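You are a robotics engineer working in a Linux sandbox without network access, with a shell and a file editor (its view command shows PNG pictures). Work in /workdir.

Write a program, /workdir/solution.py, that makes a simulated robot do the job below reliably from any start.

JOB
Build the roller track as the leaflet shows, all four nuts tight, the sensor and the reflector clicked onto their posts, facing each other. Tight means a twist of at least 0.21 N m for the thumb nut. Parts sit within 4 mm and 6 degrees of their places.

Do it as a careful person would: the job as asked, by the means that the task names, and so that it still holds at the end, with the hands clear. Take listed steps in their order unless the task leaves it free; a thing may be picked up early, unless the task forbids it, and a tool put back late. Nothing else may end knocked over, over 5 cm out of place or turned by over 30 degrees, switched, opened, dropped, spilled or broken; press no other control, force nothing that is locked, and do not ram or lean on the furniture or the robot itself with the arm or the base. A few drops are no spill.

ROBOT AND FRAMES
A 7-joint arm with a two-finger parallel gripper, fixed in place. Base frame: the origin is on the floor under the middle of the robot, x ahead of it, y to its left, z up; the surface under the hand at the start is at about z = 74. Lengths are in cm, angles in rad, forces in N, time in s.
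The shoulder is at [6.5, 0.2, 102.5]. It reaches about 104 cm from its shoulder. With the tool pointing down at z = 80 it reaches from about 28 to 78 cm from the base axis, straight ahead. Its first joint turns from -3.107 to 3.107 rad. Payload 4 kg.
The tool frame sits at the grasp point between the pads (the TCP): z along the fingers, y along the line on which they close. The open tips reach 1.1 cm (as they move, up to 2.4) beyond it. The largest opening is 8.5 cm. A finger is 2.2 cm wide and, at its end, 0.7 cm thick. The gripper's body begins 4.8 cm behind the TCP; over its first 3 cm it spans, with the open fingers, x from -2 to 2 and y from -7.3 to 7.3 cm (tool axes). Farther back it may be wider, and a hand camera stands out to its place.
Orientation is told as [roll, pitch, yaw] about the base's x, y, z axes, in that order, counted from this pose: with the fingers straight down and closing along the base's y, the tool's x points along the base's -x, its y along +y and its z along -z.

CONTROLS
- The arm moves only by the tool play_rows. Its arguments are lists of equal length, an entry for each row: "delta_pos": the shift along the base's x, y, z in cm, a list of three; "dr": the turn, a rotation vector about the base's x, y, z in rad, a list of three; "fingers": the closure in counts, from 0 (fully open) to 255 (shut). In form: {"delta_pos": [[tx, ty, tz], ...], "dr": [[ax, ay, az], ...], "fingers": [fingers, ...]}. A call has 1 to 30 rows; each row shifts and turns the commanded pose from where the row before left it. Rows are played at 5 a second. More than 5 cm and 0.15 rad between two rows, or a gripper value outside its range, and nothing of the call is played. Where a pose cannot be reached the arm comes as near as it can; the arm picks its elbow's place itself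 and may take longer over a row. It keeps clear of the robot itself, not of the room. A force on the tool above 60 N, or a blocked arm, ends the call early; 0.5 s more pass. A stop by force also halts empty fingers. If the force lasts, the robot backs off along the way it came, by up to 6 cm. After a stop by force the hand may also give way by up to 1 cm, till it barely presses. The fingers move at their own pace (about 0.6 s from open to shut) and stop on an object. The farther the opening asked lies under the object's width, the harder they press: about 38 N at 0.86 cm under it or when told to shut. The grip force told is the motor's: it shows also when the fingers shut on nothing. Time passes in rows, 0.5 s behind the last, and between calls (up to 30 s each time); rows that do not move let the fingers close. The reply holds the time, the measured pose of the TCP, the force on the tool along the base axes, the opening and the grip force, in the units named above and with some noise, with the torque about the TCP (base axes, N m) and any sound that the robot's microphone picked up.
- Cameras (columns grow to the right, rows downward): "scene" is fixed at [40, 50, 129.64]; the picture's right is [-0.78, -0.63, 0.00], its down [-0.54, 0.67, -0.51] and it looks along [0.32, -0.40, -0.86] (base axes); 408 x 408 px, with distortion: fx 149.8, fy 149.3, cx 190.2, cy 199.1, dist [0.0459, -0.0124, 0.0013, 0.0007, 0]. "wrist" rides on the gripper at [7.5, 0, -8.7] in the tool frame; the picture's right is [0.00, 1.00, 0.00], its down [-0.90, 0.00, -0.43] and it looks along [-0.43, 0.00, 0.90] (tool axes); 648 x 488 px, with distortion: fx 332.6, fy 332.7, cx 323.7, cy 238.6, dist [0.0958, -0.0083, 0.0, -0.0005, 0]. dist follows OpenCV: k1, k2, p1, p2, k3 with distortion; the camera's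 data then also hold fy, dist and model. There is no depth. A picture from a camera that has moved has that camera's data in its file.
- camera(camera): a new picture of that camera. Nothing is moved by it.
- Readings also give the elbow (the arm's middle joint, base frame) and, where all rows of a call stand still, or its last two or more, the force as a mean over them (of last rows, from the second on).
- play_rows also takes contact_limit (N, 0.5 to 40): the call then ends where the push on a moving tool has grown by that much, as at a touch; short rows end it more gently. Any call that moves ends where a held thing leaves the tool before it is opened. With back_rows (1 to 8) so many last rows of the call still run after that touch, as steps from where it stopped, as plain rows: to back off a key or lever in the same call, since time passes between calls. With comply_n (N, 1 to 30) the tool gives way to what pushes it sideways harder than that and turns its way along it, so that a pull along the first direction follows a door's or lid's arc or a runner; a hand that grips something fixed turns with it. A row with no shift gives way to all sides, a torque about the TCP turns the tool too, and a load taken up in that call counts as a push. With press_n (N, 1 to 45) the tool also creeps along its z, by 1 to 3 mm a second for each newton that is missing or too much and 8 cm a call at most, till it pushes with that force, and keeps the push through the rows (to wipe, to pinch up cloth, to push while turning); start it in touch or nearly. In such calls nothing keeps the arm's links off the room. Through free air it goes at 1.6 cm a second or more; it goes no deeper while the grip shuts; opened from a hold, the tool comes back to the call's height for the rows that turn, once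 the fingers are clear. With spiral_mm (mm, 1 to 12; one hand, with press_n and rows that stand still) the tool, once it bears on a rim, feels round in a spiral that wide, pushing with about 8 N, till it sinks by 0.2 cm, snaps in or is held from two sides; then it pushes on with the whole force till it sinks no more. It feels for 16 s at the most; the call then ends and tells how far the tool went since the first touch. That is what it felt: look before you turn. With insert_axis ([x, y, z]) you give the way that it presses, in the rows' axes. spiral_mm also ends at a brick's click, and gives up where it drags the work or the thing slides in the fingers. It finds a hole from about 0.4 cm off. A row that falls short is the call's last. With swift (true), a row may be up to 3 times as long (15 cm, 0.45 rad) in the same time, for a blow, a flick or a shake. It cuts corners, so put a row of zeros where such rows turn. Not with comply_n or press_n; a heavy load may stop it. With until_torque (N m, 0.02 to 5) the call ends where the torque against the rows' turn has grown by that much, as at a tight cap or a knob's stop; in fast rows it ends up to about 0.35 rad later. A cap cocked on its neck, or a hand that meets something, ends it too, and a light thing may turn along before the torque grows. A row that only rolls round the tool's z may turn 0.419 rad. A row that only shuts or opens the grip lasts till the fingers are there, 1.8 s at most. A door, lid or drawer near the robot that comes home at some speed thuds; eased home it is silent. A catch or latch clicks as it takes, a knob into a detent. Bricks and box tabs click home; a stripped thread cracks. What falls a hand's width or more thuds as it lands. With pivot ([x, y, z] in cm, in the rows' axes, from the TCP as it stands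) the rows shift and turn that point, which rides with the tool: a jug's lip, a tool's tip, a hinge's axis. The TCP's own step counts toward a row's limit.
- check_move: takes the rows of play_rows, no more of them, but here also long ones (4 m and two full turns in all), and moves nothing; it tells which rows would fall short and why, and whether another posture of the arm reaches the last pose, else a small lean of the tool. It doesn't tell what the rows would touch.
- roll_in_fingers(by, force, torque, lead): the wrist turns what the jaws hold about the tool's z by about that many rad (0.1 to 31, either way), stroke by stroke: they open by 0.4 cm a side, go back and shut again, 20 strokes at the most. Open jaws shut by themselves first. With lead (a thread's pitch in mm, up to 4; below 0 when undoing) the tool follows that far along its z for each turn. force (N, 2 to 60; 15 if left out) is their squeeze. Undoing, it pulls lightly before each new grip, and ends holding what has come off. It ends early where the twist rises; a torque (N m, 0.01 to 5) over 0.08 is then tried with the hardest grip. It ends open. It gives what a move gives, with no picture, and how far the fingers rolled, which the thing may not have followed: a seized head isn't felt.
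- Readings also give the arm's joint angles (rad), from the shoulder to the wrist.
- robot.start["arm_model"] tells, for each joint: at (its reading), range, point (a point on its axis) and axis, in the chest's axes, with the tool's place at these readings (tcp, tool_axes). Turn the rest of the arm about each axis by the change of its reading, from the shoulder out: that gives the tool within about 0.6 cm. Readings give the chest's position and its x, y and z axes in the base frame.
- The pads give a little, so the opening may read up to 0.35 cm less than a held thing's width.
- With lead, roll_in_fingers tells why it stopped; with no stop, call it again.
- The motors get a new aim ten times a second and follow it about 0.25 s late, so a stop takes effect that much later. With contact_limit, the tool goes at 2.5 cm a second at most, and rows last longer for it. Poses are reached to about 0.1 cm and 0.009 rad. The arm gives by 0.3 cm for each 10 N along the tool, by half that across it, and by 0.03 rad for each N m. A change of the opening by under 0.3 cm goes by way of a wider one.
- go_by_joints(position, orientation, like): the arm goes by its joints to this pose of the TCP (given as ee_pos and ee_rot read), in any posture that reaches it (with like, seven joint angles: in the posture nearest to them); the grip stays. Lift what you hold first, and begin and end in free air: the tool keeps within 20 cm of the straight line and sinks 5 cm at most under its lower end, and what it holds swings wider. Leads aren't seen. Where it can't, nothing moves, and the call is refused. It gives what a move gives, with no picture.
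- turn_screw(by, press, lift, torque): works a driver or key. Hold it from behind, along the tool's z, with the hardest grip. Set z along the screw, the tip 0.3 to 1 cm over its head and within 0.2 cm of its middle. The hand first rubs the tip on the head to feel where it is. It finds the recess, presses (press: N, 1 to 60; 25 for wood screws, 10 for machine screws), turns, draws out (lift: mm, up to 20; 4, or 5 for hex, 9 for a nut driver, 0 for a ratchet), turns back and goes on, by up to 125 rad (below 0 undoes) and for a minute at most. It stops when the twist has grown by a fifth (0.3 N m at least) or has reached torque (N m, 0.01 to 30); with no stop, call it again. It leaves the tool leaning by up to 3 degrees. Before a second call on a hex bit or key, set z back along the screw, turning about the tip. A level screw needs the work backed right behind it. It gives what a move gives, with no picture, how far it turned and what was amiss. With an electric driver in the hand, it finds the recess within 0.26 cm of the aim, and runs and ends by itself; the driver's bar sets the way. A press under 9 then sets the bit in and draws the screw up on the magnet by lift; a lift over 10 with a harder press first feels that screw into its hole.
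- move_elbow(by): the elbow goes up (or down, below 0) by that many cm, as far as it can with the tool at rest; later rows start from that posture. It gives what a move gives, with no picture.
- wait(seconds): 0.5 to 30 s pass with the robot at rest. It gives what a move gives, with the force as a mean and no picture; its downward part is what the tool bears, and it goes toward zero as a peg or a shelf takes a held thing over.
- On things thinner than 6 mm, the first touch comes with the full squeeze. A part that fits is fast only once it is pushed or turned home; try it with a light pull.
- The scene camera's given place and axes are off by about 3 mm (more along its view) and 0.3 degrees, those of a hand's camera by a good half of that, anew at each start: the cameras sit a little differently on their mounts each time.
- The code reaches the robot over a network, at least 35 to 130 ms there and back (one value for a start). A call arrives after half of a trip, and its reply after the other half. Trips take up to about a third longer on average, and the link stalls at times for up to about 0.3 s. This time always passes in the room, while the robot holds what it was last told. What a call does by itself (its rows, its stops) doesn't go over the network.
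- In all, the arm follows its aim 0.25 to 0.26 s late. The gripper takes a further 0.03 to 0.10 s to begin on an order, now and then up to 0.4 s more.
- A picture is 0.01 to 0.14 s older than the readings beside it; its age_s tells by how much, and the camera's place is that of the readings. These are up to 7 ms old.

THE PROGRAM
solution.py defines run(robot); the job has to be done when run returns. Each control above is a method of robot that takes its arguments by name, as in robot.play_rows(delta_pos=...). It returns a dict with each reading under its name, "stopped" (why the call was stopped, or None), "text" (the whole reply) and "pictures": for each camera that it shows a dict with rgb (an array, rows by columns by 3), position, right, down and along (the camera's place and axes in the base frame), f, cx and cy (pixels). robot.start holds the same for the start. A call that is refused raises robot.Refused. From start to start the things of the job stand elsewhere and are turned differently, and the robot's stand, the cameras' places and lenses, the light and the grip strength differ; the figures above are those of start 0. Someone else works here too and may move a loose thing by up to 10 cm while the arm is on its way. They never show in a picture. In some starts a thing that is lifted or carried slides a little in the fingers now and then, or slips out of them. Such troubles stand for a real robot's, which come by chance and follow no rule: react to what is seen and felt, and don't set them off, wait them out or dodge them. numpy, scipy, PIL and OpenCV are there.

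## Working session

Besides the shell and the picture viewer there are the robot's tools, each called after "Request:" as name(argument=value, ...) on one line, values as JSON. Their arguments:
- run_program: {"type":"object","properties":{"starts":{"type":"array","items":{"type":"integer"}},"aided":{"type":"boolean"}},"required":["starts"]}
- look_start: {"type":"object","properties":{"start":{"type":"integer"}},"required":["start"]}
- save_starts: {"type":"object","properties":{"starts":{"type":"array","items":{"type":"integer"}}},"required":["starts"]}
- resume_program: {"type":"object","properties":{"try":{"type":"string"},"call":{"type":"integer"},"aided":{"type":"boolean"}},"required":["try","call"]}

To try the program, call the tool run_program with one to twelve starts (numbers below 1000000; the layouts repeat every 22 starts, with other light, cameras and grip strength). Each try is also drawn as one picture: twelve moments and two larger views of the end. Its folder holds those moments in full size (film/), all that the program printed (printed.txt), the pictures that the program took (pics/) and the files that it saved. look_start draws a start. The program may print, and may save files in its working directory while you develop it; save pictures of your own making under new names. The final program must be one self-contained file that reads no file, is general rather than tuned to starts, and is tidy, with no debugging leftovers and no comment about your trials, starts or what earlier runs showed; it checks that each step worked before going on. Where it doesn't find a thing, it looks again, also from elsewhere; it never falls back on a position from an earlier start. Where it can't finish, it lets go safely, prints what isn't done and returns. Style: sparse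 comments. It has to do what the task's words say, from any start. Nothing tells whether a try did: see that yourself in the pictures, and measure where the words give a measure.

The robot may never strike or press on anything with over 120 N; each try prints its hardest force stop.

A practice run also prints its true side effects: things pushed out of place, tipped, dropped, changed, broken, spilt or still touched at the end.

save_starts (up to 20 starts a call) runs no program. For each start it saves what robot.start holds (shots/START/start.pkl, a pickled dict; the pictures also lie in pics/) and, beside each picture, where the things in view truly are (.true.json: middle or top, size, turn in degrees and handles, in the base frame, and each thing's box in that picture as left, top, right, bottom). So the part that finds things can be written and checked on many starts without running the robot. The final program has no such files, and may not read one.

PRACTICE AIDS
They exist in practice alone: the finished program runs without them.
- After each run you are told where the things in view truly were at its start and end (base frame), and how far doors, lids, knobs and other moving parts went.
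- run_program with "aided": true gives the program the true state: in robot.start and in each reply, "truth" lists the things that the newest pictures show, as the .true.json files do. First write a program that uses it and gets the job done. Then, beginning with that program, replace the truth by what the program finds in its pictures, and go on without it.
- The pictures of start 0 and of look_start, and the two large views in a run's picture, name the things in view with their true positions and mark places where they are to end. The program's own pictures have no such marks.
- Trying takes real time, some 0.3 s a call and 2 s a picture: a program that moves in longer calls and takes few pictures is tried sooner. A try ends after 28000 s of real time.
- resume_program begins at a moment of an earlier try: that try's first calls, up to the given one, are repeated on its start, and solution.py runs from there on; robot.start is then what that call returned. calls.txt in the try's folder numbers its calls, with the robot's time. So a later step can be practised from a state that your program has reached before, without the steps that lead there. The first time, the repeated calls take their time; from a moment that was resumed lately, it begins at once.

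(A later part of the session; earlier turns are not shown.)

```bash
cd /workdir && ls && wc -l src/*.py tools/*.py && cat src/a_geometry.py src/b_parts.py
```

```text
pics
runs
shots
solution.py
src
start0
tools
view
   146 src/a_geometry.py
    73 src/b_parts.py
   275 src/c_vision.py
   149 src/d_arm.py
   162 src/e_planner.py
   257 src/f_bench.py
   109 src/g_job.py
    32 tools/base0.py
    52 tools/base1.py
    41 tools/colstat.py
     5 tools/data.py
    32 tools/fitframe.py
    16 tools/fitframe2.py
    24 tools/fitparts.py
    25 tools/fitparts2.py
   153 tools/geo.py
    24 tools/layout.py
    28 tools/lib.py
     6 tools/mk.py
    15 tools/mont.py
    82 tools/probe_collect.py
   100 tools/probe_mech1.py
   116 tools/probe_mech2.py
     8 tools/show.py
     8 tools/t_dbg.py
    21 tools/t_dims.py
    11 tools/t_frame.py
    22 tools/t_hand.py
    18 tools/t_parts.py
    27 tools/t_plan.py
    72 tools/tail.py
  2109 total
"""Builds the roller track of the leaflet. Lengths in cm, angles in rad; poses are 4x4 matrices."""
import functools
import itertools
from collections import namedtuple

import cv2
import numpy as np
from numpy import pi
from numpy.linalg import inv, norm
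from scipy.spatial import KDTree
from scipy.spatial.transform import Rotation

PALE, DARK, BLUE, YELLOW, RED, GREEN, BENCH = range(7)
X, Y, Z = np.eye(3)


# ---------------------------------------------------------------- geometry

def shift(x=0, y=0, z=0):
    pose = np.eye(4)
    pose[:3, 3] = x, y, z
    return pose


def turn(x=0, y=0, z=0):
    pose = np.eye(4)
    pose[:3, :3] = cv2.Rodrigues(np.array([x, y, z], float))[0]
    return pose


def nudge(step):
    return shift(*step[:3]) @ turn(*step[3:])


def apply(pose, points):
    return points @ pose[:3, :3].T + pose[:3, 3]


def rotation_vector(pose):
    return Rotation.from_matrix(pose[:3, :3]).as_rotvec()


def heading(vector):
    return np.arctan2(vector[1], vector[0])


def wrap(angle):
    return (angle + pi) % (2 * pi) - pi


def ramp(value, low, high):
    return np.clip((value - low) / (high - low), 0, 1)


class Solid:
    """A box, or a round rod if an axis is given. A mark is only drawn on a face."""

    def __init__(self, colour, centre, size, axis=None, mark=False):
        self.colour, self.mark, self.round = colour, mark, axis is not None
        self.centre, self.half = np.array(centre, float), np.array(size, float) / 2
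        u, v, w = np.roll(np.eye(3), -1 - (axis if self.round else int(np.argmin(size))), axis=0)
        sides = 4 if not self.round else 24 if self.half @ u > 0.5 else 12
        angles = 2 * pi / sides * np.arange(sides)[:, None]
        normals = np.cos(angles) * u + np.sin(angles) * v
        ring = normals + np.roll(normals, 1, axis=0)
        ring = self.half * (ring / norm(ring[0]) * 1.005 if self.round else ring)
        low, high = self.centre + ring - self.half * w, self.centre + ring + self.half * w
        self.corners = np.vstack([low, high])
        self.normals = np.vstack([normals, -w, w])
        self.levels = (self.corners @ self.normals.T).max(axis=0)
        self.edges = []
        for i in range(sides):
            j = (i + 1) % sides
            self.edges += [(low[i], low[j], normals[i], -w, False), (high[i], high[j], normals[i], w, False)]
            if not mark:
                self.edges.append((low[i], high[i], normals[i - 1], normals[i], self.round))

    def contains(self, points):
        return (points @ self.normals.T < self.levels).all(axis=1)


class Shape:
    """A rigid thing made of solids; the first one gives its main colour.

    rest: height of its origin on the bench; spread: how far off a rough pose may be;
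    turns: how many turns about its upright look alike from above; symmetry: how many are alike.
    """

    def __init__(self, name, solids, rest, spread=(0.6, 0.6, 0.03, 0, 0, 0.04), turns=1, symmetry=2):
        self.name, self.solids, self.colour = name, solids, solids[0].colour
        self.rest, self.spread, self.turns, self.symmetry = rest, spread, turns, symmetry
        self.bulk = [solid for solid in solids if not solid.mark]
        self.corners = np.vstack([solid.corners for solid in self.bulk])
        self.normals = np.vstack([solid.normals for solid in self.bulk])
        self.levels = np.concatenate([solid.levels for solid in self.bulk])
        self.first_face = np.cumsum([0] + [len(solid.levels) for solid in self.bulk[:-1]])
        rows = []
        for solid in solids:
            for a, b, n1, n2, smooth in solid.edges:
                count = max(1, int(norm(b - a) / 0.4))
                points = a + (b - a) * ((np.arange(count) + 0.5) / count)[:, None]
                for other in self.bulk:
                    if other is not solid and not solid.mark:
                        for side in (n1 + n2, n1 - n2, n2 - n1):
                            points = points[~other.contains(points + 0.02 * side)]
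                rows += [np.r_[p, (b - a) / norm(b - a), n1, n2, smooth, solid.mark, solid.colour] for p in points]
        self.edges = np.array(rows)

    def hides(self, points, eye):
        rays = (eye - points) @ self.normals.T + 1e-9
        reach = (self.levels - 0.03 - points @ self.normals.T) / rays
        enter = np.maximum.reduceat(np.where(rays < 0, reach, 0), self.first_face, axis=1)
        leave = np.minimum.reduceat(np.where(rays > 0, reach, 1), self.first_face, axis=1)
        return (leave > np.maximum(enter, 0)).any(axis=1)

    def outline(self, eye):
        """Edge points seen from the eye: point, tangent, outward way, colour, whether on the silhouette."""
        points, tangent, n1, n2 = self.edges[:, :12].reshape(-1, 4, 3).transpose(1, 0, 2)
        smooth, mark = self.edges[:, 12:14].T > 0
        sight = eye - points
        sight /= norm(sight, axis=1)[:, None]
        c1, c2 = (sight * n1).sum(axis=1), (sight * n2).sum(axis=1)
        rim = (c1 > 0) != (c2 > 0)
        shown = np.where(mark, c2 > 0.2, rim | (~smooth & (np.minimum(c1, c2) > 0.15)))
        shown &= norm(np.cross(sight, tangent), axis=1) > 0.2
        shown[shown] = ~self.hides(points[shown], eye)
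        outward = np.where(mark[:, None], n1, n1 + n2)
        return points[shown], tangent[shown], outward[shown], self.edges[shown, 14].astype(int), (rim | mark)[shown]

    def distance(self, points):
        """Roughly how far outside the shape each point lies."""
        return np.min([(abs(points - solid.centre) - solid.half).max(axis=-1) for solid in self.bulk], axis=0)


class Thing:
    def __init__(self, shape, pose, quality=1.0):
        self.shape, self.pose, self.quality = shape, pose, quality

    @property
    def place(self):
        return self.pose[:3, 3]

    def distance(self, points):
        return self.shape.distance(apply(inv(self.pose), points))


# ---------------------------------------------------------------- the kit

# Frame axes: x towards the end stop, y towards the yellow post, z up from the bench.
SLOTS = -13.9 + 5.0 * np.arange(6)
BRAKE_SLOT = 4
STOP_SLOT = 14.4
STUDS = (-11.4, 8.6)
POST_X, POST_Y, POST_TOP = 0.6, 12.4, 6.78
BAR_Y, BAR_TOP, STUD_TOP = 9.0, 5.35, 8.9


def frame_shape():
    solids = []
    cuts = np.r_[-16.4, np.add.outer(SLOTS, (-0.55, 0.55)).ravel(), STOP_SLOT - 0.5, STOP_SLOT + 0.5, 16.4]
    for side, colour in ((1, YELLOW), (-1, RED)):
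        y = side * BAR_Y
        solids.append(Solid(BLUE, (0, y, 2.17), (32.8, 2.6, 4.34)))
        solids += [Solid(BLUE, ((a + b) / 2, y, BAR_TOP - 0.6), (b - a, 2.6, 1.2)) for a, b in cuts.reshape(-1, 2)]
        solids += [Solid(PALE, (x, y, 7), (0.58, 0.58, 3.7), 2) for x in STUDS]
        solids.append(Solid(colour, (POST_X, side * POST_Y, POST_TOP - 2.1), (1.6, 1.6, 4.2)))
        solids.append(Solid(PALE, (POST_X, side * POST_Y, 7.2), (0.8, 0.8, 1.2)))
        solids.append(Solid(PALE, (side * 12 - 1.4, 0, 1.07), (3, 15.6, 2.14)))
    return Shape('frame', solids, 0, turns=2)


def roller_shape(name, colour):
    solids = [Solid(colour, (0, 0, 0), (15, 2.5, 2.5), 0), Solid(PALE, (0, 0, 0), (18.2, 0.8, 0.8), 0)]
    return Shape(name, solids, 1.8, (0.8, 0.5, 0.6, 0, 0.06, 0.04))


FRAME = frame_shape()
STEEL = roller_shape('steel roller', PALE)
BRAKE = roller_shape('brake roller', DARK)
STOP = Shape('end stop', [Solid(YELLOW, (0, 0, 0), (15, 1.8, 5.5)),
                          Solid(YELLOW, (0, 0, -1.55), (18.4, 0.6, 2.4))], 2.75, (1.2, 0.7, 0.03, 0, 0, 0.04))
RAIL = Shape('guide rail', [Solid(PALE, (0, 0, 0), (29, 2.4, 2.2)),
                            Solid(DARK, (-10, 0, 0), (0.8, 0.8, 2.2), 2, mark=True),
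                            Solid(DARK, (10, 0, 0), (0.8, 0.8, 2.2), 2, mark=True)], 1.1)
NUT = Shape('thumb nut', [Solid(DARK, (0, 0, 0.17), (2.75, 2.75, 1.1), 2),
                          Solid(DARK, (0, 0, -0.6), (1.8, 1.8, 0.55), 2),
                          Solid(YELLOW, (0, 0, 0.78), (1.6, 1.6, 0.18), 2),
                          Solid(DARK, (0, 0, 0), (0.65, 0.65, 1.74), 2, mark=True)],
            0.87, (0.5, 0.5, 0.03, 0, 0, 0), symmetry=24)
SENSOR = Shape('light sensor', [Solid(YELLOW, (0, 0, 0), (3, 2.2, 4.2)),
                                Solid(DARK, (0, 1.4, 0.9), (0.7, 0.8, 0.7), 1),
                                Solid(DARK, (0, -1.1, 0.6), (2.3, 0.02, 2.3), mark=True),
                                Solid(GREEN, (0.7, 0.15, 2.12), (0.4, 0.4, 0.1), 2, mark=True)],
               2.1, (0.5, 0.5, 0.03, 0, 0, 0.25), turns=4, symmetry=1)
REFLECTOR = Shape('reflector', [Solid(RED, (0, 0, 0), (3.6, 1.8, 4.2)),
                                Solid(PALE, (0, 0.9, 0.5), (3, 0.02, 2.6), mark=True)],
                  2.1, (0.5, 0.5, 0.03, 0, 0, 0.25), turns=4, symmetry=1)
LEAFLET = Shape('leaflet', [Solid(PALE, (0, 0.2, 14.85), (42, 0.4, 29.7))], 0.5, (2, 1, 1, 0, 0.04, 0.07))
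STAND = Shape('leaflet stand', [Solid(PALE, (0, 0, 0), (42, 19, 0.5))]
              + [Solid(DARK, (0, 1.5 * k - 8.75, 1.3 * k + 0.8), (42, 1.5, 2.6 * k + 1.6)) for k in range(10)], 0.5)
SNAG = Shape('something felt', [Solid(DARK, (0, 0, 0), (1.4, 1.4, 0.2))], 0)
LEAFLET_LEAN = -pi / 6
GOOD_FIT = 0.36
RELEASE = 0.8

# pose: in frame axes; entry: how far over its place the part first meets the frame.
Place = namedtuple('Place', 'name shape pose entry')
ACROSS = turn(z=pi / 2)
PLACES = (
    [Place(f'roller {k + 1}', BRAKE if k == BRAKE_SLOT else STEEL, shift(x, 0, 4.75) @ ACROSS, 1.85)
     for k, x in enumerate(SLOTS)]
    + [Place('end stop', STOP, shift(STOP_SLOT, 0, 5.7) @ ACROSS, 2.4)]
    + [Place(f'rail {k + 1}', RAIL, shift(np.mean(STUDS), y, 6.45), 3.55) for k, y in enumerate((BAR_Y, -BAR_Y))]
    + [Place(f'nut {k + 1}', NUT, shift(x, y, 8.42), 1.35)
       for k, (y, x) in enumerate(itertools.product((BAR_Y, -BAR_Y), STUDS))]
    + [Place('reflector', REFLECTOR, shift(POST_X, -POST_Y, 8.9), 1.0),
       Place('sensor', SENSOR, shift(POST_X, POST_Y, 8.9), 1.0)])
```

```bash
cd /workdir && cat src/c_vision.py src/d_arm.py
```

```text
# ---------------------------------------------------------------- pictures

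def finger_reach(width):
    """How far the finger tips stand beyond the TCP at this opening."""
    return np.sqrt(5.715 ** 2 - (width / 2 - 0.5) ** 2) - 3.27


def gripper_pieces(width):
    """Corner points of the convex pieces of the gripper, in tool axes."""
    y, z = width / 2, finger_reach(width)
    outlines = ((1.1, ((y, z), (y + 0.75, z), (y + 0.75, z - 3.8), (y, z - 3.8))),
                (1.1, ((y + 0.5, z - 0.9), (y + 1.1, z - 1.3), (y + 1.7, z - 3.8), (y + 0.5, z - 3.8))),
                (1.9, ((y + 0.15, z - 4), (y + 1.5, z - 3.8), (y + 3.1, z - 4.7), (6.9, -7.5), (0.7, -8))),
                (3.7, ((0, -6.6), (4.3, -6.6), (4.3, -13), (0, -13))))
    return [np.array([(x, side * a, b) for x in (-half, half) for a, b in outline])
            for side in (-1, 1) for half, outline in outlines]


def camera_pose(data):
    u, _, v = np.linalg.svd(np.c_[data['right'], data['down'], data['along']])
    pose = shift(*data['position'])
    pose[:3, :3] = u @ v
    return pose


class Lens:
    """What holds for all pictures of the hand camera: its place on the tool, the error of that, and the bench's hue."""

    def __init__(self, on_tool):
        self.on_tool, self.mount = on_tool, np.eye(4)
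        self.margin = 31
        self.bench_hue = None


class Picture:
    def __init__(self, data, lens, width):
        self.lens, self.told_pose = lens, camera_pose(data)
        self.tool = self.told_pose @ inv(lens.on_tool)
        self.focal = np.array([data['f'], data.get('fy', data['f'])])
        self.middle = np.array([data['cx'], data['cy']])
        self.distortion = data.get('dist', np.zeros(5))
        self.rgb = cv2.GaussianBlur(np.asarray(data['rgb'], np.float32), (0, 0), 0.7)
        self.size = np.array(self.rgb.shape[1::-1])
        self.free = self.unmasked([apply(self.tool, piece) for piece in gripper_pieces(width)], lens.margin)
        self.tints = self.classify()

    @property
    def pose(self):
        return self.told_pose @ self.lens.mount

    def classify(self):
        """Share of each colour class in each pixel, judged against the bench."""
        logs = np.log(self.rgb + 6)
        red, blue, light = logs[..., 0] - logs[..., 1], logs[..., 2] - logs[..., 1], logs.mean(axis=2)
        if self.lens.bench_hue is None:
            warm = self.free & (red - blue > 0.25) & (blue > -0.6) & (red < 0.5)
            self.lens.bench_hue = np.median(red[warm]), np.median(blue[warm])
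        red, blue = red - self.lens.bench_hue[0], blue - self.lens.bench_hue[1]
        bench = self.free & (np.hypot(red, blue) < 0.08)
        light = light - np.percentile(light[bench if bench.mean() > 0.02 else self.free], 60)
        cool = (blue - red) / 2
        grey = ramp(cool, 0.08, 0.15) * ramp(cool, 0.36, 0.29)
        tints = (grey * ramp(light, -0.8, -0.3),
                 ramp(cool, 0.04, 0.14) * ramp(cool, 0.42, 0.34) * ramp(light, -0.1, -0.5),
                 ramp(cool, 0.28, 0.35) * ramp(blue, 0.1, 0.2),
                 ramp(blue, -0.15, -0.45) * ramp(abs(red + 0.05), 0.45, 0.3),
                 ramp(red, 0.15, 0.4),
                 ramp(red, -0.25, -0.45) * ramp(blue, 0.15, 0),
                 ramp(np.hypot(red, blue), 0.18, 0.1) * ramp(light, -1.3, -0.9))
        return (255 * np.array(tints)).astype(np.uint8)

    def project(self, points):
        q = apply(inv(self.pose), points)
        x, y = np.moveaxis(np.clip(q[..., :2] / np.maximum(q[..., 2:], 0.05), -1.6, 1.6), -1, 0)
        k1, k2, p1, p2, k3 = self.distortion
        r = x * x + y * y
        gain = 1 + r * (k1 + r * (k2 + r * k3))
        bent = x * gain + 2 * p1 * x * y + p2 * (r + 2 * x * x), y * gain + p1 * (r + 2 * y * y) + 2 * p2 * x * y
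        return np.stack(bent, axis=-1) * self.focal + self.middle

    def unmasked(self, pieces, margin):
        """The pixels that none of these convex pieces covers."""
        mask = np.zeros(self.size[::-1], np.uint8)
        for corners in pieces:
            pairs = np.array(list(itertools.combinations(corners[::1 + len(corners) // 20], 2)))
            dense = np.concatenate([pairs[:, 0] + s * (pairs[:, 1] - pairs[:, 0]) for s in (0, 0.3, 0.7, 1)])
            cv2.fillConvexPoly(mask, cv2.convexHull(np.int32(self.project(dense).round())), 1)
        mask[[0, -1]] = mask[:, [0, -1]] = 1
        return cv2.dilate(mask, np.ones((margin, margin), np.uint8)) == 0

    def at(self, image, pixels):
        column, row = np.moveaxis(np.clip(pixels + 0.5, 0, self.size - 1).astype(int), -1, 0)
        return image[..., row, column]

    def edge_samples(self, shape, pose, others):
        """Where the shape's edges fall, and how they move with its pose and with the camera's mount."""
        camera = self.pose
        eye = camera[:3, 3]
        local, tangent, outward, colour, rim = shape.outline(apply(inv(pose), eye))
        points = apply(pose, local)
        pixels = self.project(points)
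        keep = self.at(self.free, pixels)
        for other in others:
            back = inv(other.pose)
            keep[keep] = ~other.shape.hides(apply(back, points[keep]), apply(back, eye))
        local, tangent, outward, colour, rim, points, pixels = (
            a[keep] for a in (local, tangent, outward, colour, rim, points, pixels))
        slopes = np.stack([(self.project(points + 0.01 * axis) - pixels) / 0.01 for axis in pose[:3, :3].T], axis=2)
        normal = np.einsum('nij,nj->ni', slopes, tangent)[:, ::-1] * (1, -1)
        normal /= norm(normal, axis=1)[:, None]
        normal *= np.where(np.einsum('ni,nij,nj->n', normal, slopes, outward) < 0, -1, 1)[:, None]
        pull = np.einsum('ni,nij->nj', normal, slopes)
        push = -pull @ pose[:3, :3].T @ camera[:3, :3]
        jacobian = np.c_[pull, np.cross(local, pull), push, np.cross(apply(inv(camera), points), push)]
        return pixels, normal, colour, rim, jacobian

    def edge_scores(self, pixels, normal, colour, rim, span):
        """Along each normal, in half pixels: how well an edge there suits the colour, and its exact offset."""
        offsets = np.arange(-2 * span - 6, 2 * span + 7) / 2
        spots = (pixels[:, None] + offsets[:, None] * normal[:, None]).astype(np.float32)
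        rgb = cv2.remap(self.rgb, spots, None, cv2.INTER_CUBIC, borderMode=cv2.BORDER_REPLICATE)
        slope = norm(rgb[:, 7:-3] - rgb[:, 3:-7], axis=2)
        before, slope, after = slope[:, :-2], slope[:, 1:-1], slope[:, 2:]
        peak = (slope > before) & (slope >= after) & self.at(self.free, spots[:, 6:-6])
        exact = offsets[6:-6] + 0.25 * (before - after) / np.minimum(before - 2 * slope + after, -1e-3)
        column, row = np.moveaxis(np.clip(spots + 0.5, 0, self.size - 1).astype(int), -1, 0)
        tint = self.tints[colour[:, None], row, column] / 255
        inner, outer = np.maximum(tint[:, :-12], tint[:, 3:-9]), np.minimum(tint[:, 12:], tint[:, 9:-3])
        suits = np.where(rim[:, None], (0.25 + 0.75 * inner) * (1 - 0.6 * outer), 0.1 + 0.25 * (inner + outer))
        contrast = ramp((slope - 3) / (rgb[:, 6:-6].mean(axis=2) + 30), 0, 0.2)
        return peak * contrast * suits, exact


def fit(shape, pose, pictures, spread, others=(), mount_spread=(0,) * 6):
    """Moves the shape, within the spread along and about its own axes, until its edges lie on the pictures'."""
    spread = np.r_[spread, mount_spread]
    rng = np.random.default_rng(0)
    moved = np.zeros(12)
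    for search in (1, 0.25, 0, 0):
        samples = [(picture, *picture.edge_samples(shape, pose, others)) for picture in pictures]
        samples = [sample for sample in samples if len(sample[1])]
        if sum(len(sample[1]) for sample in samples) < 12:
            return Thing(shape, pose, 0.0)
        jacobian = np.vstack([sample[5] for sample in samples]) * spread
        span = int(np.clip(2 * search * np.percentile(norm(jacobian, axis=1), 95), 3, 45))
        scores, exact = map(np.vstack, zip(*[sample[0].edge_scores(*sample[1:5], span) for sample in samples]))
        step = coarse_step(scores, jacobian, moved, search, rng) if search else np.zeros(12)
        for width in (1.5, 1.0, 0.7, 0.7):
            misses = exact - (jacobian @ step)[:, None]
            weights = scores / (1 + (misses / width) ** 2) ** 2
            best = np.arange(len(scores)), weights.argmax(axis=1)
            weighted = jacobian.T * weights[best] * 0.5
            step += np.linalg.solve(weighted @ jacobian + np.eye(12), weighted @ misses[best] - moved - step)
        moved += step
        pose = pose @ nudge((step * spread)[:6])
        pictures[0].lens.mount = pictures[0].lens.mount @ nudge((step * spread)[6:])
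    found = (scores * ramp(abs(misses), 2, 1)).max(axis=1)
    colours, rim = (np.concatenate([sample[k] for sample in samples]) for k in (3, 4))
    weights = np.where(rim, 1, 0.3) / np.sqrt(np.bincount(colours)[colours])
    return Thing(shape, pose, float(found @ weights / weights.sum()))


def coarse_step(scores, jacobian, moved, search, rng):
    """Cross-entropy search for the step that brings most edge points onto good edges."""
    chosen = slice(None, None, 1 + len(scores) // 500)
    scores, jacobian = scores[chosen].astype(np.float32), jacobian[chosen]
    middle, rows = scores.shape[1] // 2, np.arange(len(scores))
    steps = search * rng.standard_normal((500, 12))
    for share in (0.12, 0.08, 0.05, 0.03, 0.02):
        blur = max(2.0, share * middle)
        soft = cv2.GaussianBlur(scores, (2 * int(3 * blur) + 1, 1), blur, borderType=cv2.BORDER_CONSTANT)
        soft = np.minimum(soft * blur * 2.5, cv2.dilate(scores, np.ones((1, 2 * int(3 * blur) + 1))))
        columns = np.clip(middle + 0.5 + 2 * steps @ jacobian.T, 0, 2 * middle).astype(int)
        merit = soft[rows, columns].mean(axis=1) - 0.002 * ((steps + moved) ** 2).sum(axis=1)
        elite = steps[np.argsort(-merit)[:30]]
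        mixes = rng.integers(0, 30, (2, 270))
        steps = np.vstack([elite, elite[mixes[0] // 2] + 0.5 * rng.standard_normal((270, 1)) * (
            elite[mixes[1]] - elite[mixes[0]]) + 0.3 * elite.std(axis=0) * rng.standard_normal((270, 12))])
        sweeps = np.linspace(-2, 2, 41)[:, None, None] * search * np.eye(12)[:6]
        steps = np.vstack([steps, (elite[0] + sweeps).reshape(-1, 12)])
    return elite[0]


def top_view(pictures, known, colours, grid):
    """The share of each colour at the grid's points, averaged over the pictures that show them."""
    covers = [apply(thing.pose, solid.corners) for thing in known for solid in thing.shape.bulk]
    total, views = np.zeros(1), 0
    for picture in pictures:
        pixels = picture.project(grid)
        seen = picture.at(picture.free & picture.unmasked(covers, 3), pixels)
        total = total + seen * picture.at(np.array([cv2.blur(picture.tints[c], (3, 3)) for c in colours]), pixels)
        views = views + seen
    return np.float32(total / np.maximum(views, 1) / 255), views > 0


def candidates(shape, pictures, known, bench, centre, radius):
    """Poses at which the shape's footprint best matches its colour, with bench round about."""
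    cell = 0.5
    line = np.arange(-radius, radius + cell, cell)
    height = bench + shape.rest + shape.solids[0].centre[2]
    grid = np.stack(np.broadcast_arrays(centre[0] + line, centre[1] + line[:, None], height), axis=2)
    (colour, bare), seen = top_view(pictures, known, (shape.colour, BENCH), grid)
    if shape is NUT:
        colour = seen * (1 - bare + colour) / 2
    reach = int(norm(shape.corners[:, :2], axis=1).max() / cell) + 8
    offsets = np.arange(-reach, reach + 1) * cell
    plane = np.stack(np.broadcast_arrays(offsets, offsets[:, None], 0), axis=2)
    footprint = [solid for solid in shape.bulk if solid.colour == shape.colour][:None if shape is FRAME else 1]

    def mean(image, weights):
        return cv2.filter2D(np.float32(image), -1, weights / weights.sum(), borderType=cv2.BORDER_CONSTANT)

    best, best_yaw = np.zeros((2, *seen.shape))
    for yaw in np.linspace(0, pi, 1 if shape is NUT else 3 * reach // 2, endpoint=False):
        local = apply(turn(z=-yaw), plane)
        outside = np.min([(abs(local - s.centre) - s.half)[..., :2].max(axis=2) for s in footprint], axis=0)
        inner, ring = ramp(outside, 0.1, -0.4), ramp(outside, 0.3, 0.8) * ramp(outside, 1.8, 1.3)
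        around = ramp(outside, 0.8, 1.3) * ramp(outside, 3.5, 3)
        response = mean(colour, inner) - mean(colour + 0.4 * ~seen, ring)
        response *= ramp(mean(bare + 0.6 * ~seen, around), 0.1, 0.45)
        best_yaw[response > best] = yaw
        best = np.maximum(best, response)
    best[~seen | (norm(grid[..., :2], axis=2) > 108)] = 0
    while best.max() > 0.2:
        peak = np.unravel_index(best.argmax(), best.shape)
        pose = shift(*grid[peak][:2], bench + shape.rest) @ turn(z=best_yaw[peak])
        yield pose
        half = abs(shape.corners).max(axis=0)
        best[(abs(apply(inv(pose), grid))[..., :2] < (0.8 * half[0] + 1, half[1] + 1)).all(axis=2)] = 0


def refit(shape, pose, pictures, others, turns=1, slack=1.0):
    """The best fit of a resting thing near this pose, tried in several turns about its upright."""
    spread = slack * np.array(shape.spread)
    tries = [fit(shape, pose @ turn(z=2 * pi * k / turns), pictures, spread, others) for k in range(turns)]
    best = max(tries, key=lambda thing: thing.quality)
    if best.quality > 0.2:
        best = max(best, fit(shape, best.pose, pictures, spread, others), key=lambda thing: thing.quality)
    return best


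def detect(shape, count, pictures, known, bench, centre, radius):
    found = []
    for pose in itertools.islice(candidates(shape, pictures, known, bench, centre, radius), count + 4):
        thing = refit(shape, pose, pictures, known, shape.turns)
        if thing.quality > GOOD_FIT and all(other.distance(thing.place) > 0.5 for other in found + list(known)):
            found.append(thing)
    return sorted(found, key=lambda thing: -thing.quality)[:count]


def detect_stand(pictures, known, bench, centre):
    """The stand on which the leaflet leans, in a list that is empty if it isn't seen."""
    for foot in itertools.islice(candidates(STAND, pictures, known, bench, centre, 65), 6):
        if foot[:2, 1] @ (foot[:2, 3] - centre[:2]) < 0:
            foot = foot @ turn(z=pi)
        leaflet = refit(LEAFLET, foot @ shift(y=-9.5) @ turn(x=LEAFLET_LEAN), pictures, known)
        if leaflet.quality > 0.6:
            return [Thing(STAND, leaflet.pose @ turn(x=-LEAFLET_LEAN) @ shift(y=9.5))]
    return []


def facing(thing, picture):
    """The sensor or reflector turned so that its window is where the picture shows it; None if neither side shows."""
    window = next(solid for solid in thing.shape.solids if solid.mark)
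    patch = window.centre + 0.6 * window.half * np.array(list(itertools.product(np.linspace(-1, 1, 7), [0], (-1, 0, 1))))
    for pose, other in itertools.permutations((thing.pose, thing.pose @ turn(z=pi))):
        eye = apply(inv(pose), picture.pose[:3, 3]) - window.centre
        pixels = picture.project(apply(pose, patch))
        pixels = pixels[picture.at(picture.free, pixels)]
        if eye[1] * np.sign(window.centre[1]) > 0.25 * norm(eye) and len(pixels) > 8:
            plain = picture.at(picture.tints[thing.shape.colour], pixels).mean() > 128
            return Thing(thing.shape, other if plain else pose, thing.quality)
    return None


# ---------------------------------------------------------------- the arm

SHOULDER = np.array([6.0, 0.0, 102.48])
UPPER_ARM, FOREARM, HAND = 42.08, 31.43, 30.95
STRETCH = 72.8
DOWN = turn(x=pi)


class Mishap(Exception):
    """A step did not go as planned."""


def posed(position, rotation):
    """Stacks of poses from positions and a scipy rotation."""
    poses = np.tile(np.eye(4), (len(position), 1, 1))
    poses[:, :3, 3], poses[:, :3, :3] = position, rotation.as_matrix()
    return poses


def wrists(poses):
    """The wrist centres seen from the shoulder, and the least and most radius that is easy at their heights."""
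    wrist = poses[:, :3, 3] - HAND * poses[:, :3, 2] - SHOULDER
    squares = np.array([26, FOREARM, STRETCH])[:, None] ** 2 - (wrist[:, 2] - np.array([0, 41.6, 0])[:, None]) ** 2
    folded, upright, stretched = np.sqrt(np.maximum(squares, 0))
    return wrist, np.maximum(folded, 5 + upright), stretched


def joints(poses):
    """Joint angles with the elbow up."""
    wrist = wrists(poses)[0]
    swing = np.arctan2(wrist[:, 1], wrist[:, 0])
    elbow = np.arccos(np.clip(((wrist ** 2).sum(axis=1) - UPPER_ARM ** 2 - FOREARM ** 2) / (2 * UPPER_ARM * FOREARM), -1, 1))
    lift = np.arctan2(norm(wrist[:, :2], axis=1), wrist[:, 2])
    lift -= np.arctan2(FOREARM * np.sin(elbow), UPPER_ARM + FOREARM * np.cos(elbow))
    hand = Rotation.from_euler('YZ', np.c_[-lift - elbow, -swing]).as_matrix() @ poses[:, :3, :3] * (-1, -1, 1)
    return np.c_[swing, lift, 0 * lift, elbow, -np.arctan2(hand[:, 1, 2], hand[:, 0, 2]),
                 np.arccos(np.clip(hand[:, 2, 2], -1, 1)), -np.arctan2(hand[:, 2, 1], -hand[:, 2, 0])]


def strain(poses):
    """How awkward each tool pose is for the arm; infinite where it is out of reach."""
    wrist, least, most = wrists(poses)
    radius, angles = norm(wrist[:, :2], axis=1), abs(joints(poses))
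    within = (least < radius) & (radius < most) & (angles[:, 4:] < (1.5, 1.95, 2.75)).all(axis=1) & (angles[:, 5] > 0.25)
    return np.where(within, ramp(radius - most, -2, 0) + ramp(angles[:, 6], 2, 2.75) + 0.05 * angles[:, 6], np.inf)


def pulled_into_reach(poses):
    wrist, least, most = wrists(poses)
    radius = norm(wrist[:, :2], axis=1)
    poses = poses.copy()
    poses[:, :2, 3] += wrist[:, :2] * (np.clip(radius, least + 0.01, most - 0.01) / radius - 1)[:, None]
    return poses


def polar(pose):
    """Azimuth, radius, height, lean (two numbers) and spin of a tool pose."""
    offset = pose[:3, 3] - SHOULDER
    local = turn(z=-heading(offset)) @ pose
    lean = np.cross(-Z, local[:3, 2])
    lean *= np.arccos(np.clip(-local[2, 2], -1, 1)) / max(norm(lean), 1e-9)
    last_joint = joints(pose[None])[0, 6]
    spin = last_joint + wrap(heading((turn(*-lean) @ local)[:, 0]) - last_joint)
    return np.array([heading(offset), norm(offset[:2]), pose[2, 3], lean[0], lean[1], spin])


def from_polar(azimuth, radius, height, lean_x=0, lean_y=0, spin=0):
    return shift(*SHOULDER[:2], height) @ turn(z=azimuth) @ shift(radius) @ turn(lean_x, lean_y) @ turn(z=spin) @ DOWN


def line(start, end, step):
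    """Poses on the straight way, at most a step apart."""
    spin = rotation_vector(end @ inv(start))
    count = int(max(norm(end[:3, 3] - start[:3, 3]) / step, norm(spin) / (0.03 * step))) + 1
    share = np.arange(1, count + 1)[:, None] / count
    return posed(start[:3, 3] + share * (end - start)[:3, 3],
                 Rotation.from_rotvec(share * spin) * Rotation.from_matrix(start[:3, :3]))


def finger_counts(width):
    return int(np.clip(round(30 * (8.5 - width)), 0, 255))


class Arm:
    def __init__(self, robot):
        self.robot, self.fingers = robot, 0
        self.note(robot.start)

    def note(self, reply):
        self.reply, self.width = reply, reply['grip_width']
        self.tool = posed([reply['ee_pos']], Rotation.from_euler('xyz', reply['ee_rot']))[0] @ turn(y=pi)
        return reply

    def play(self, poses, **options):
        """One row for each pose, counted from the measured pose. Returns why it was stopped, or None."""
        path = np.concatenate([[self.tool], poses])
        shifts = np.diff(path[:, :3, 3], axis=0)
        turns = Rotation.from_matrix(path[1:, :3, :3] @ path[:-1, :3, :3].transpose(0, 2, 1)).as_rotvec()
        for k in range(0, len(shifts), 30):
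            rows = shifts[k:k + 30].tolist()
            self.note(self.robot.play_rows(delta_pos=rows, dr=turns[k:k + 30].tolist(),
                                           fingers=[self.fingers] * len(rows), **options))
            if self.reply['stopped']:
                break
        return self.reply['stopped']

    def follow(self, poses, step=4.5, **options):
        return self.play(np.concatenate([line(a, b, step) for a, b in zip([self.tool, *poses], poses)]), **options)

    def move(self, goal, step=4.5, **options):
        return self.follow([goal], step, **options)

    def feel(self, goal, force=4.0, step=0.2):
        """Goes slowly towards the goal; tells whether it touched something."""
        return bool(self.move(goal, step, contact_limit=force))

    def settle(self, goal, points=np.zeros((1, 3)), tolerance=0.07):
        """Corrects the pose until these points, in tool axes, are where the goal puts them."""
        for _ in range(8):
            miss = apply(self.tool, points) - apply(goal, points)
            if norm(miss * (1, 1, 0.5), axis=1).max() < tolerance and norm(rotation_vector(goal @ inv(self.tool))) < 0.012:
                return
            self.move(goal, 2)

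    def rise(self, height, step=4.5):
        self.follow(pulled_into_reach(line(self.tool, shift(z=height) @ self.tool, step)), 4.9)

    def open_to(self, width):
        self.fingers = finger_counts(width)
        self.play([self.tool])

    def take_posture(self):
        """Brings the arm into its elbow-up posture."""
        azimuth = polar(self.tool)[0]
        for radius, height, aside in ((52, 112, 0), (56, 114, -0.5), (56, 114, 0.5), (45, 104, 0), (60, 122, 0)):
            goal = from_polar(azimuth + aside, radius, height, 0, -0.38)
            angles = Rotation.from_matrix((goal @ turn(y=pi))[:3, :3]).as_euler('xyz')
            try:
                return self.note(self.robot.go_by_joints(position=goal[:3, 3].tolist(), orientation=angles.tolist(),
                                                         like=joints(goal[None])[0].tolist()))
            except self.robot.Refused:
                continue
        raise Mishap('the arm cannot take its working posture')

    def mind_elbow(self):
        if abs(self.reply['joint angles'][2]) > 0.4:
            self.note(self.robot.move_elbow(by=20))
```

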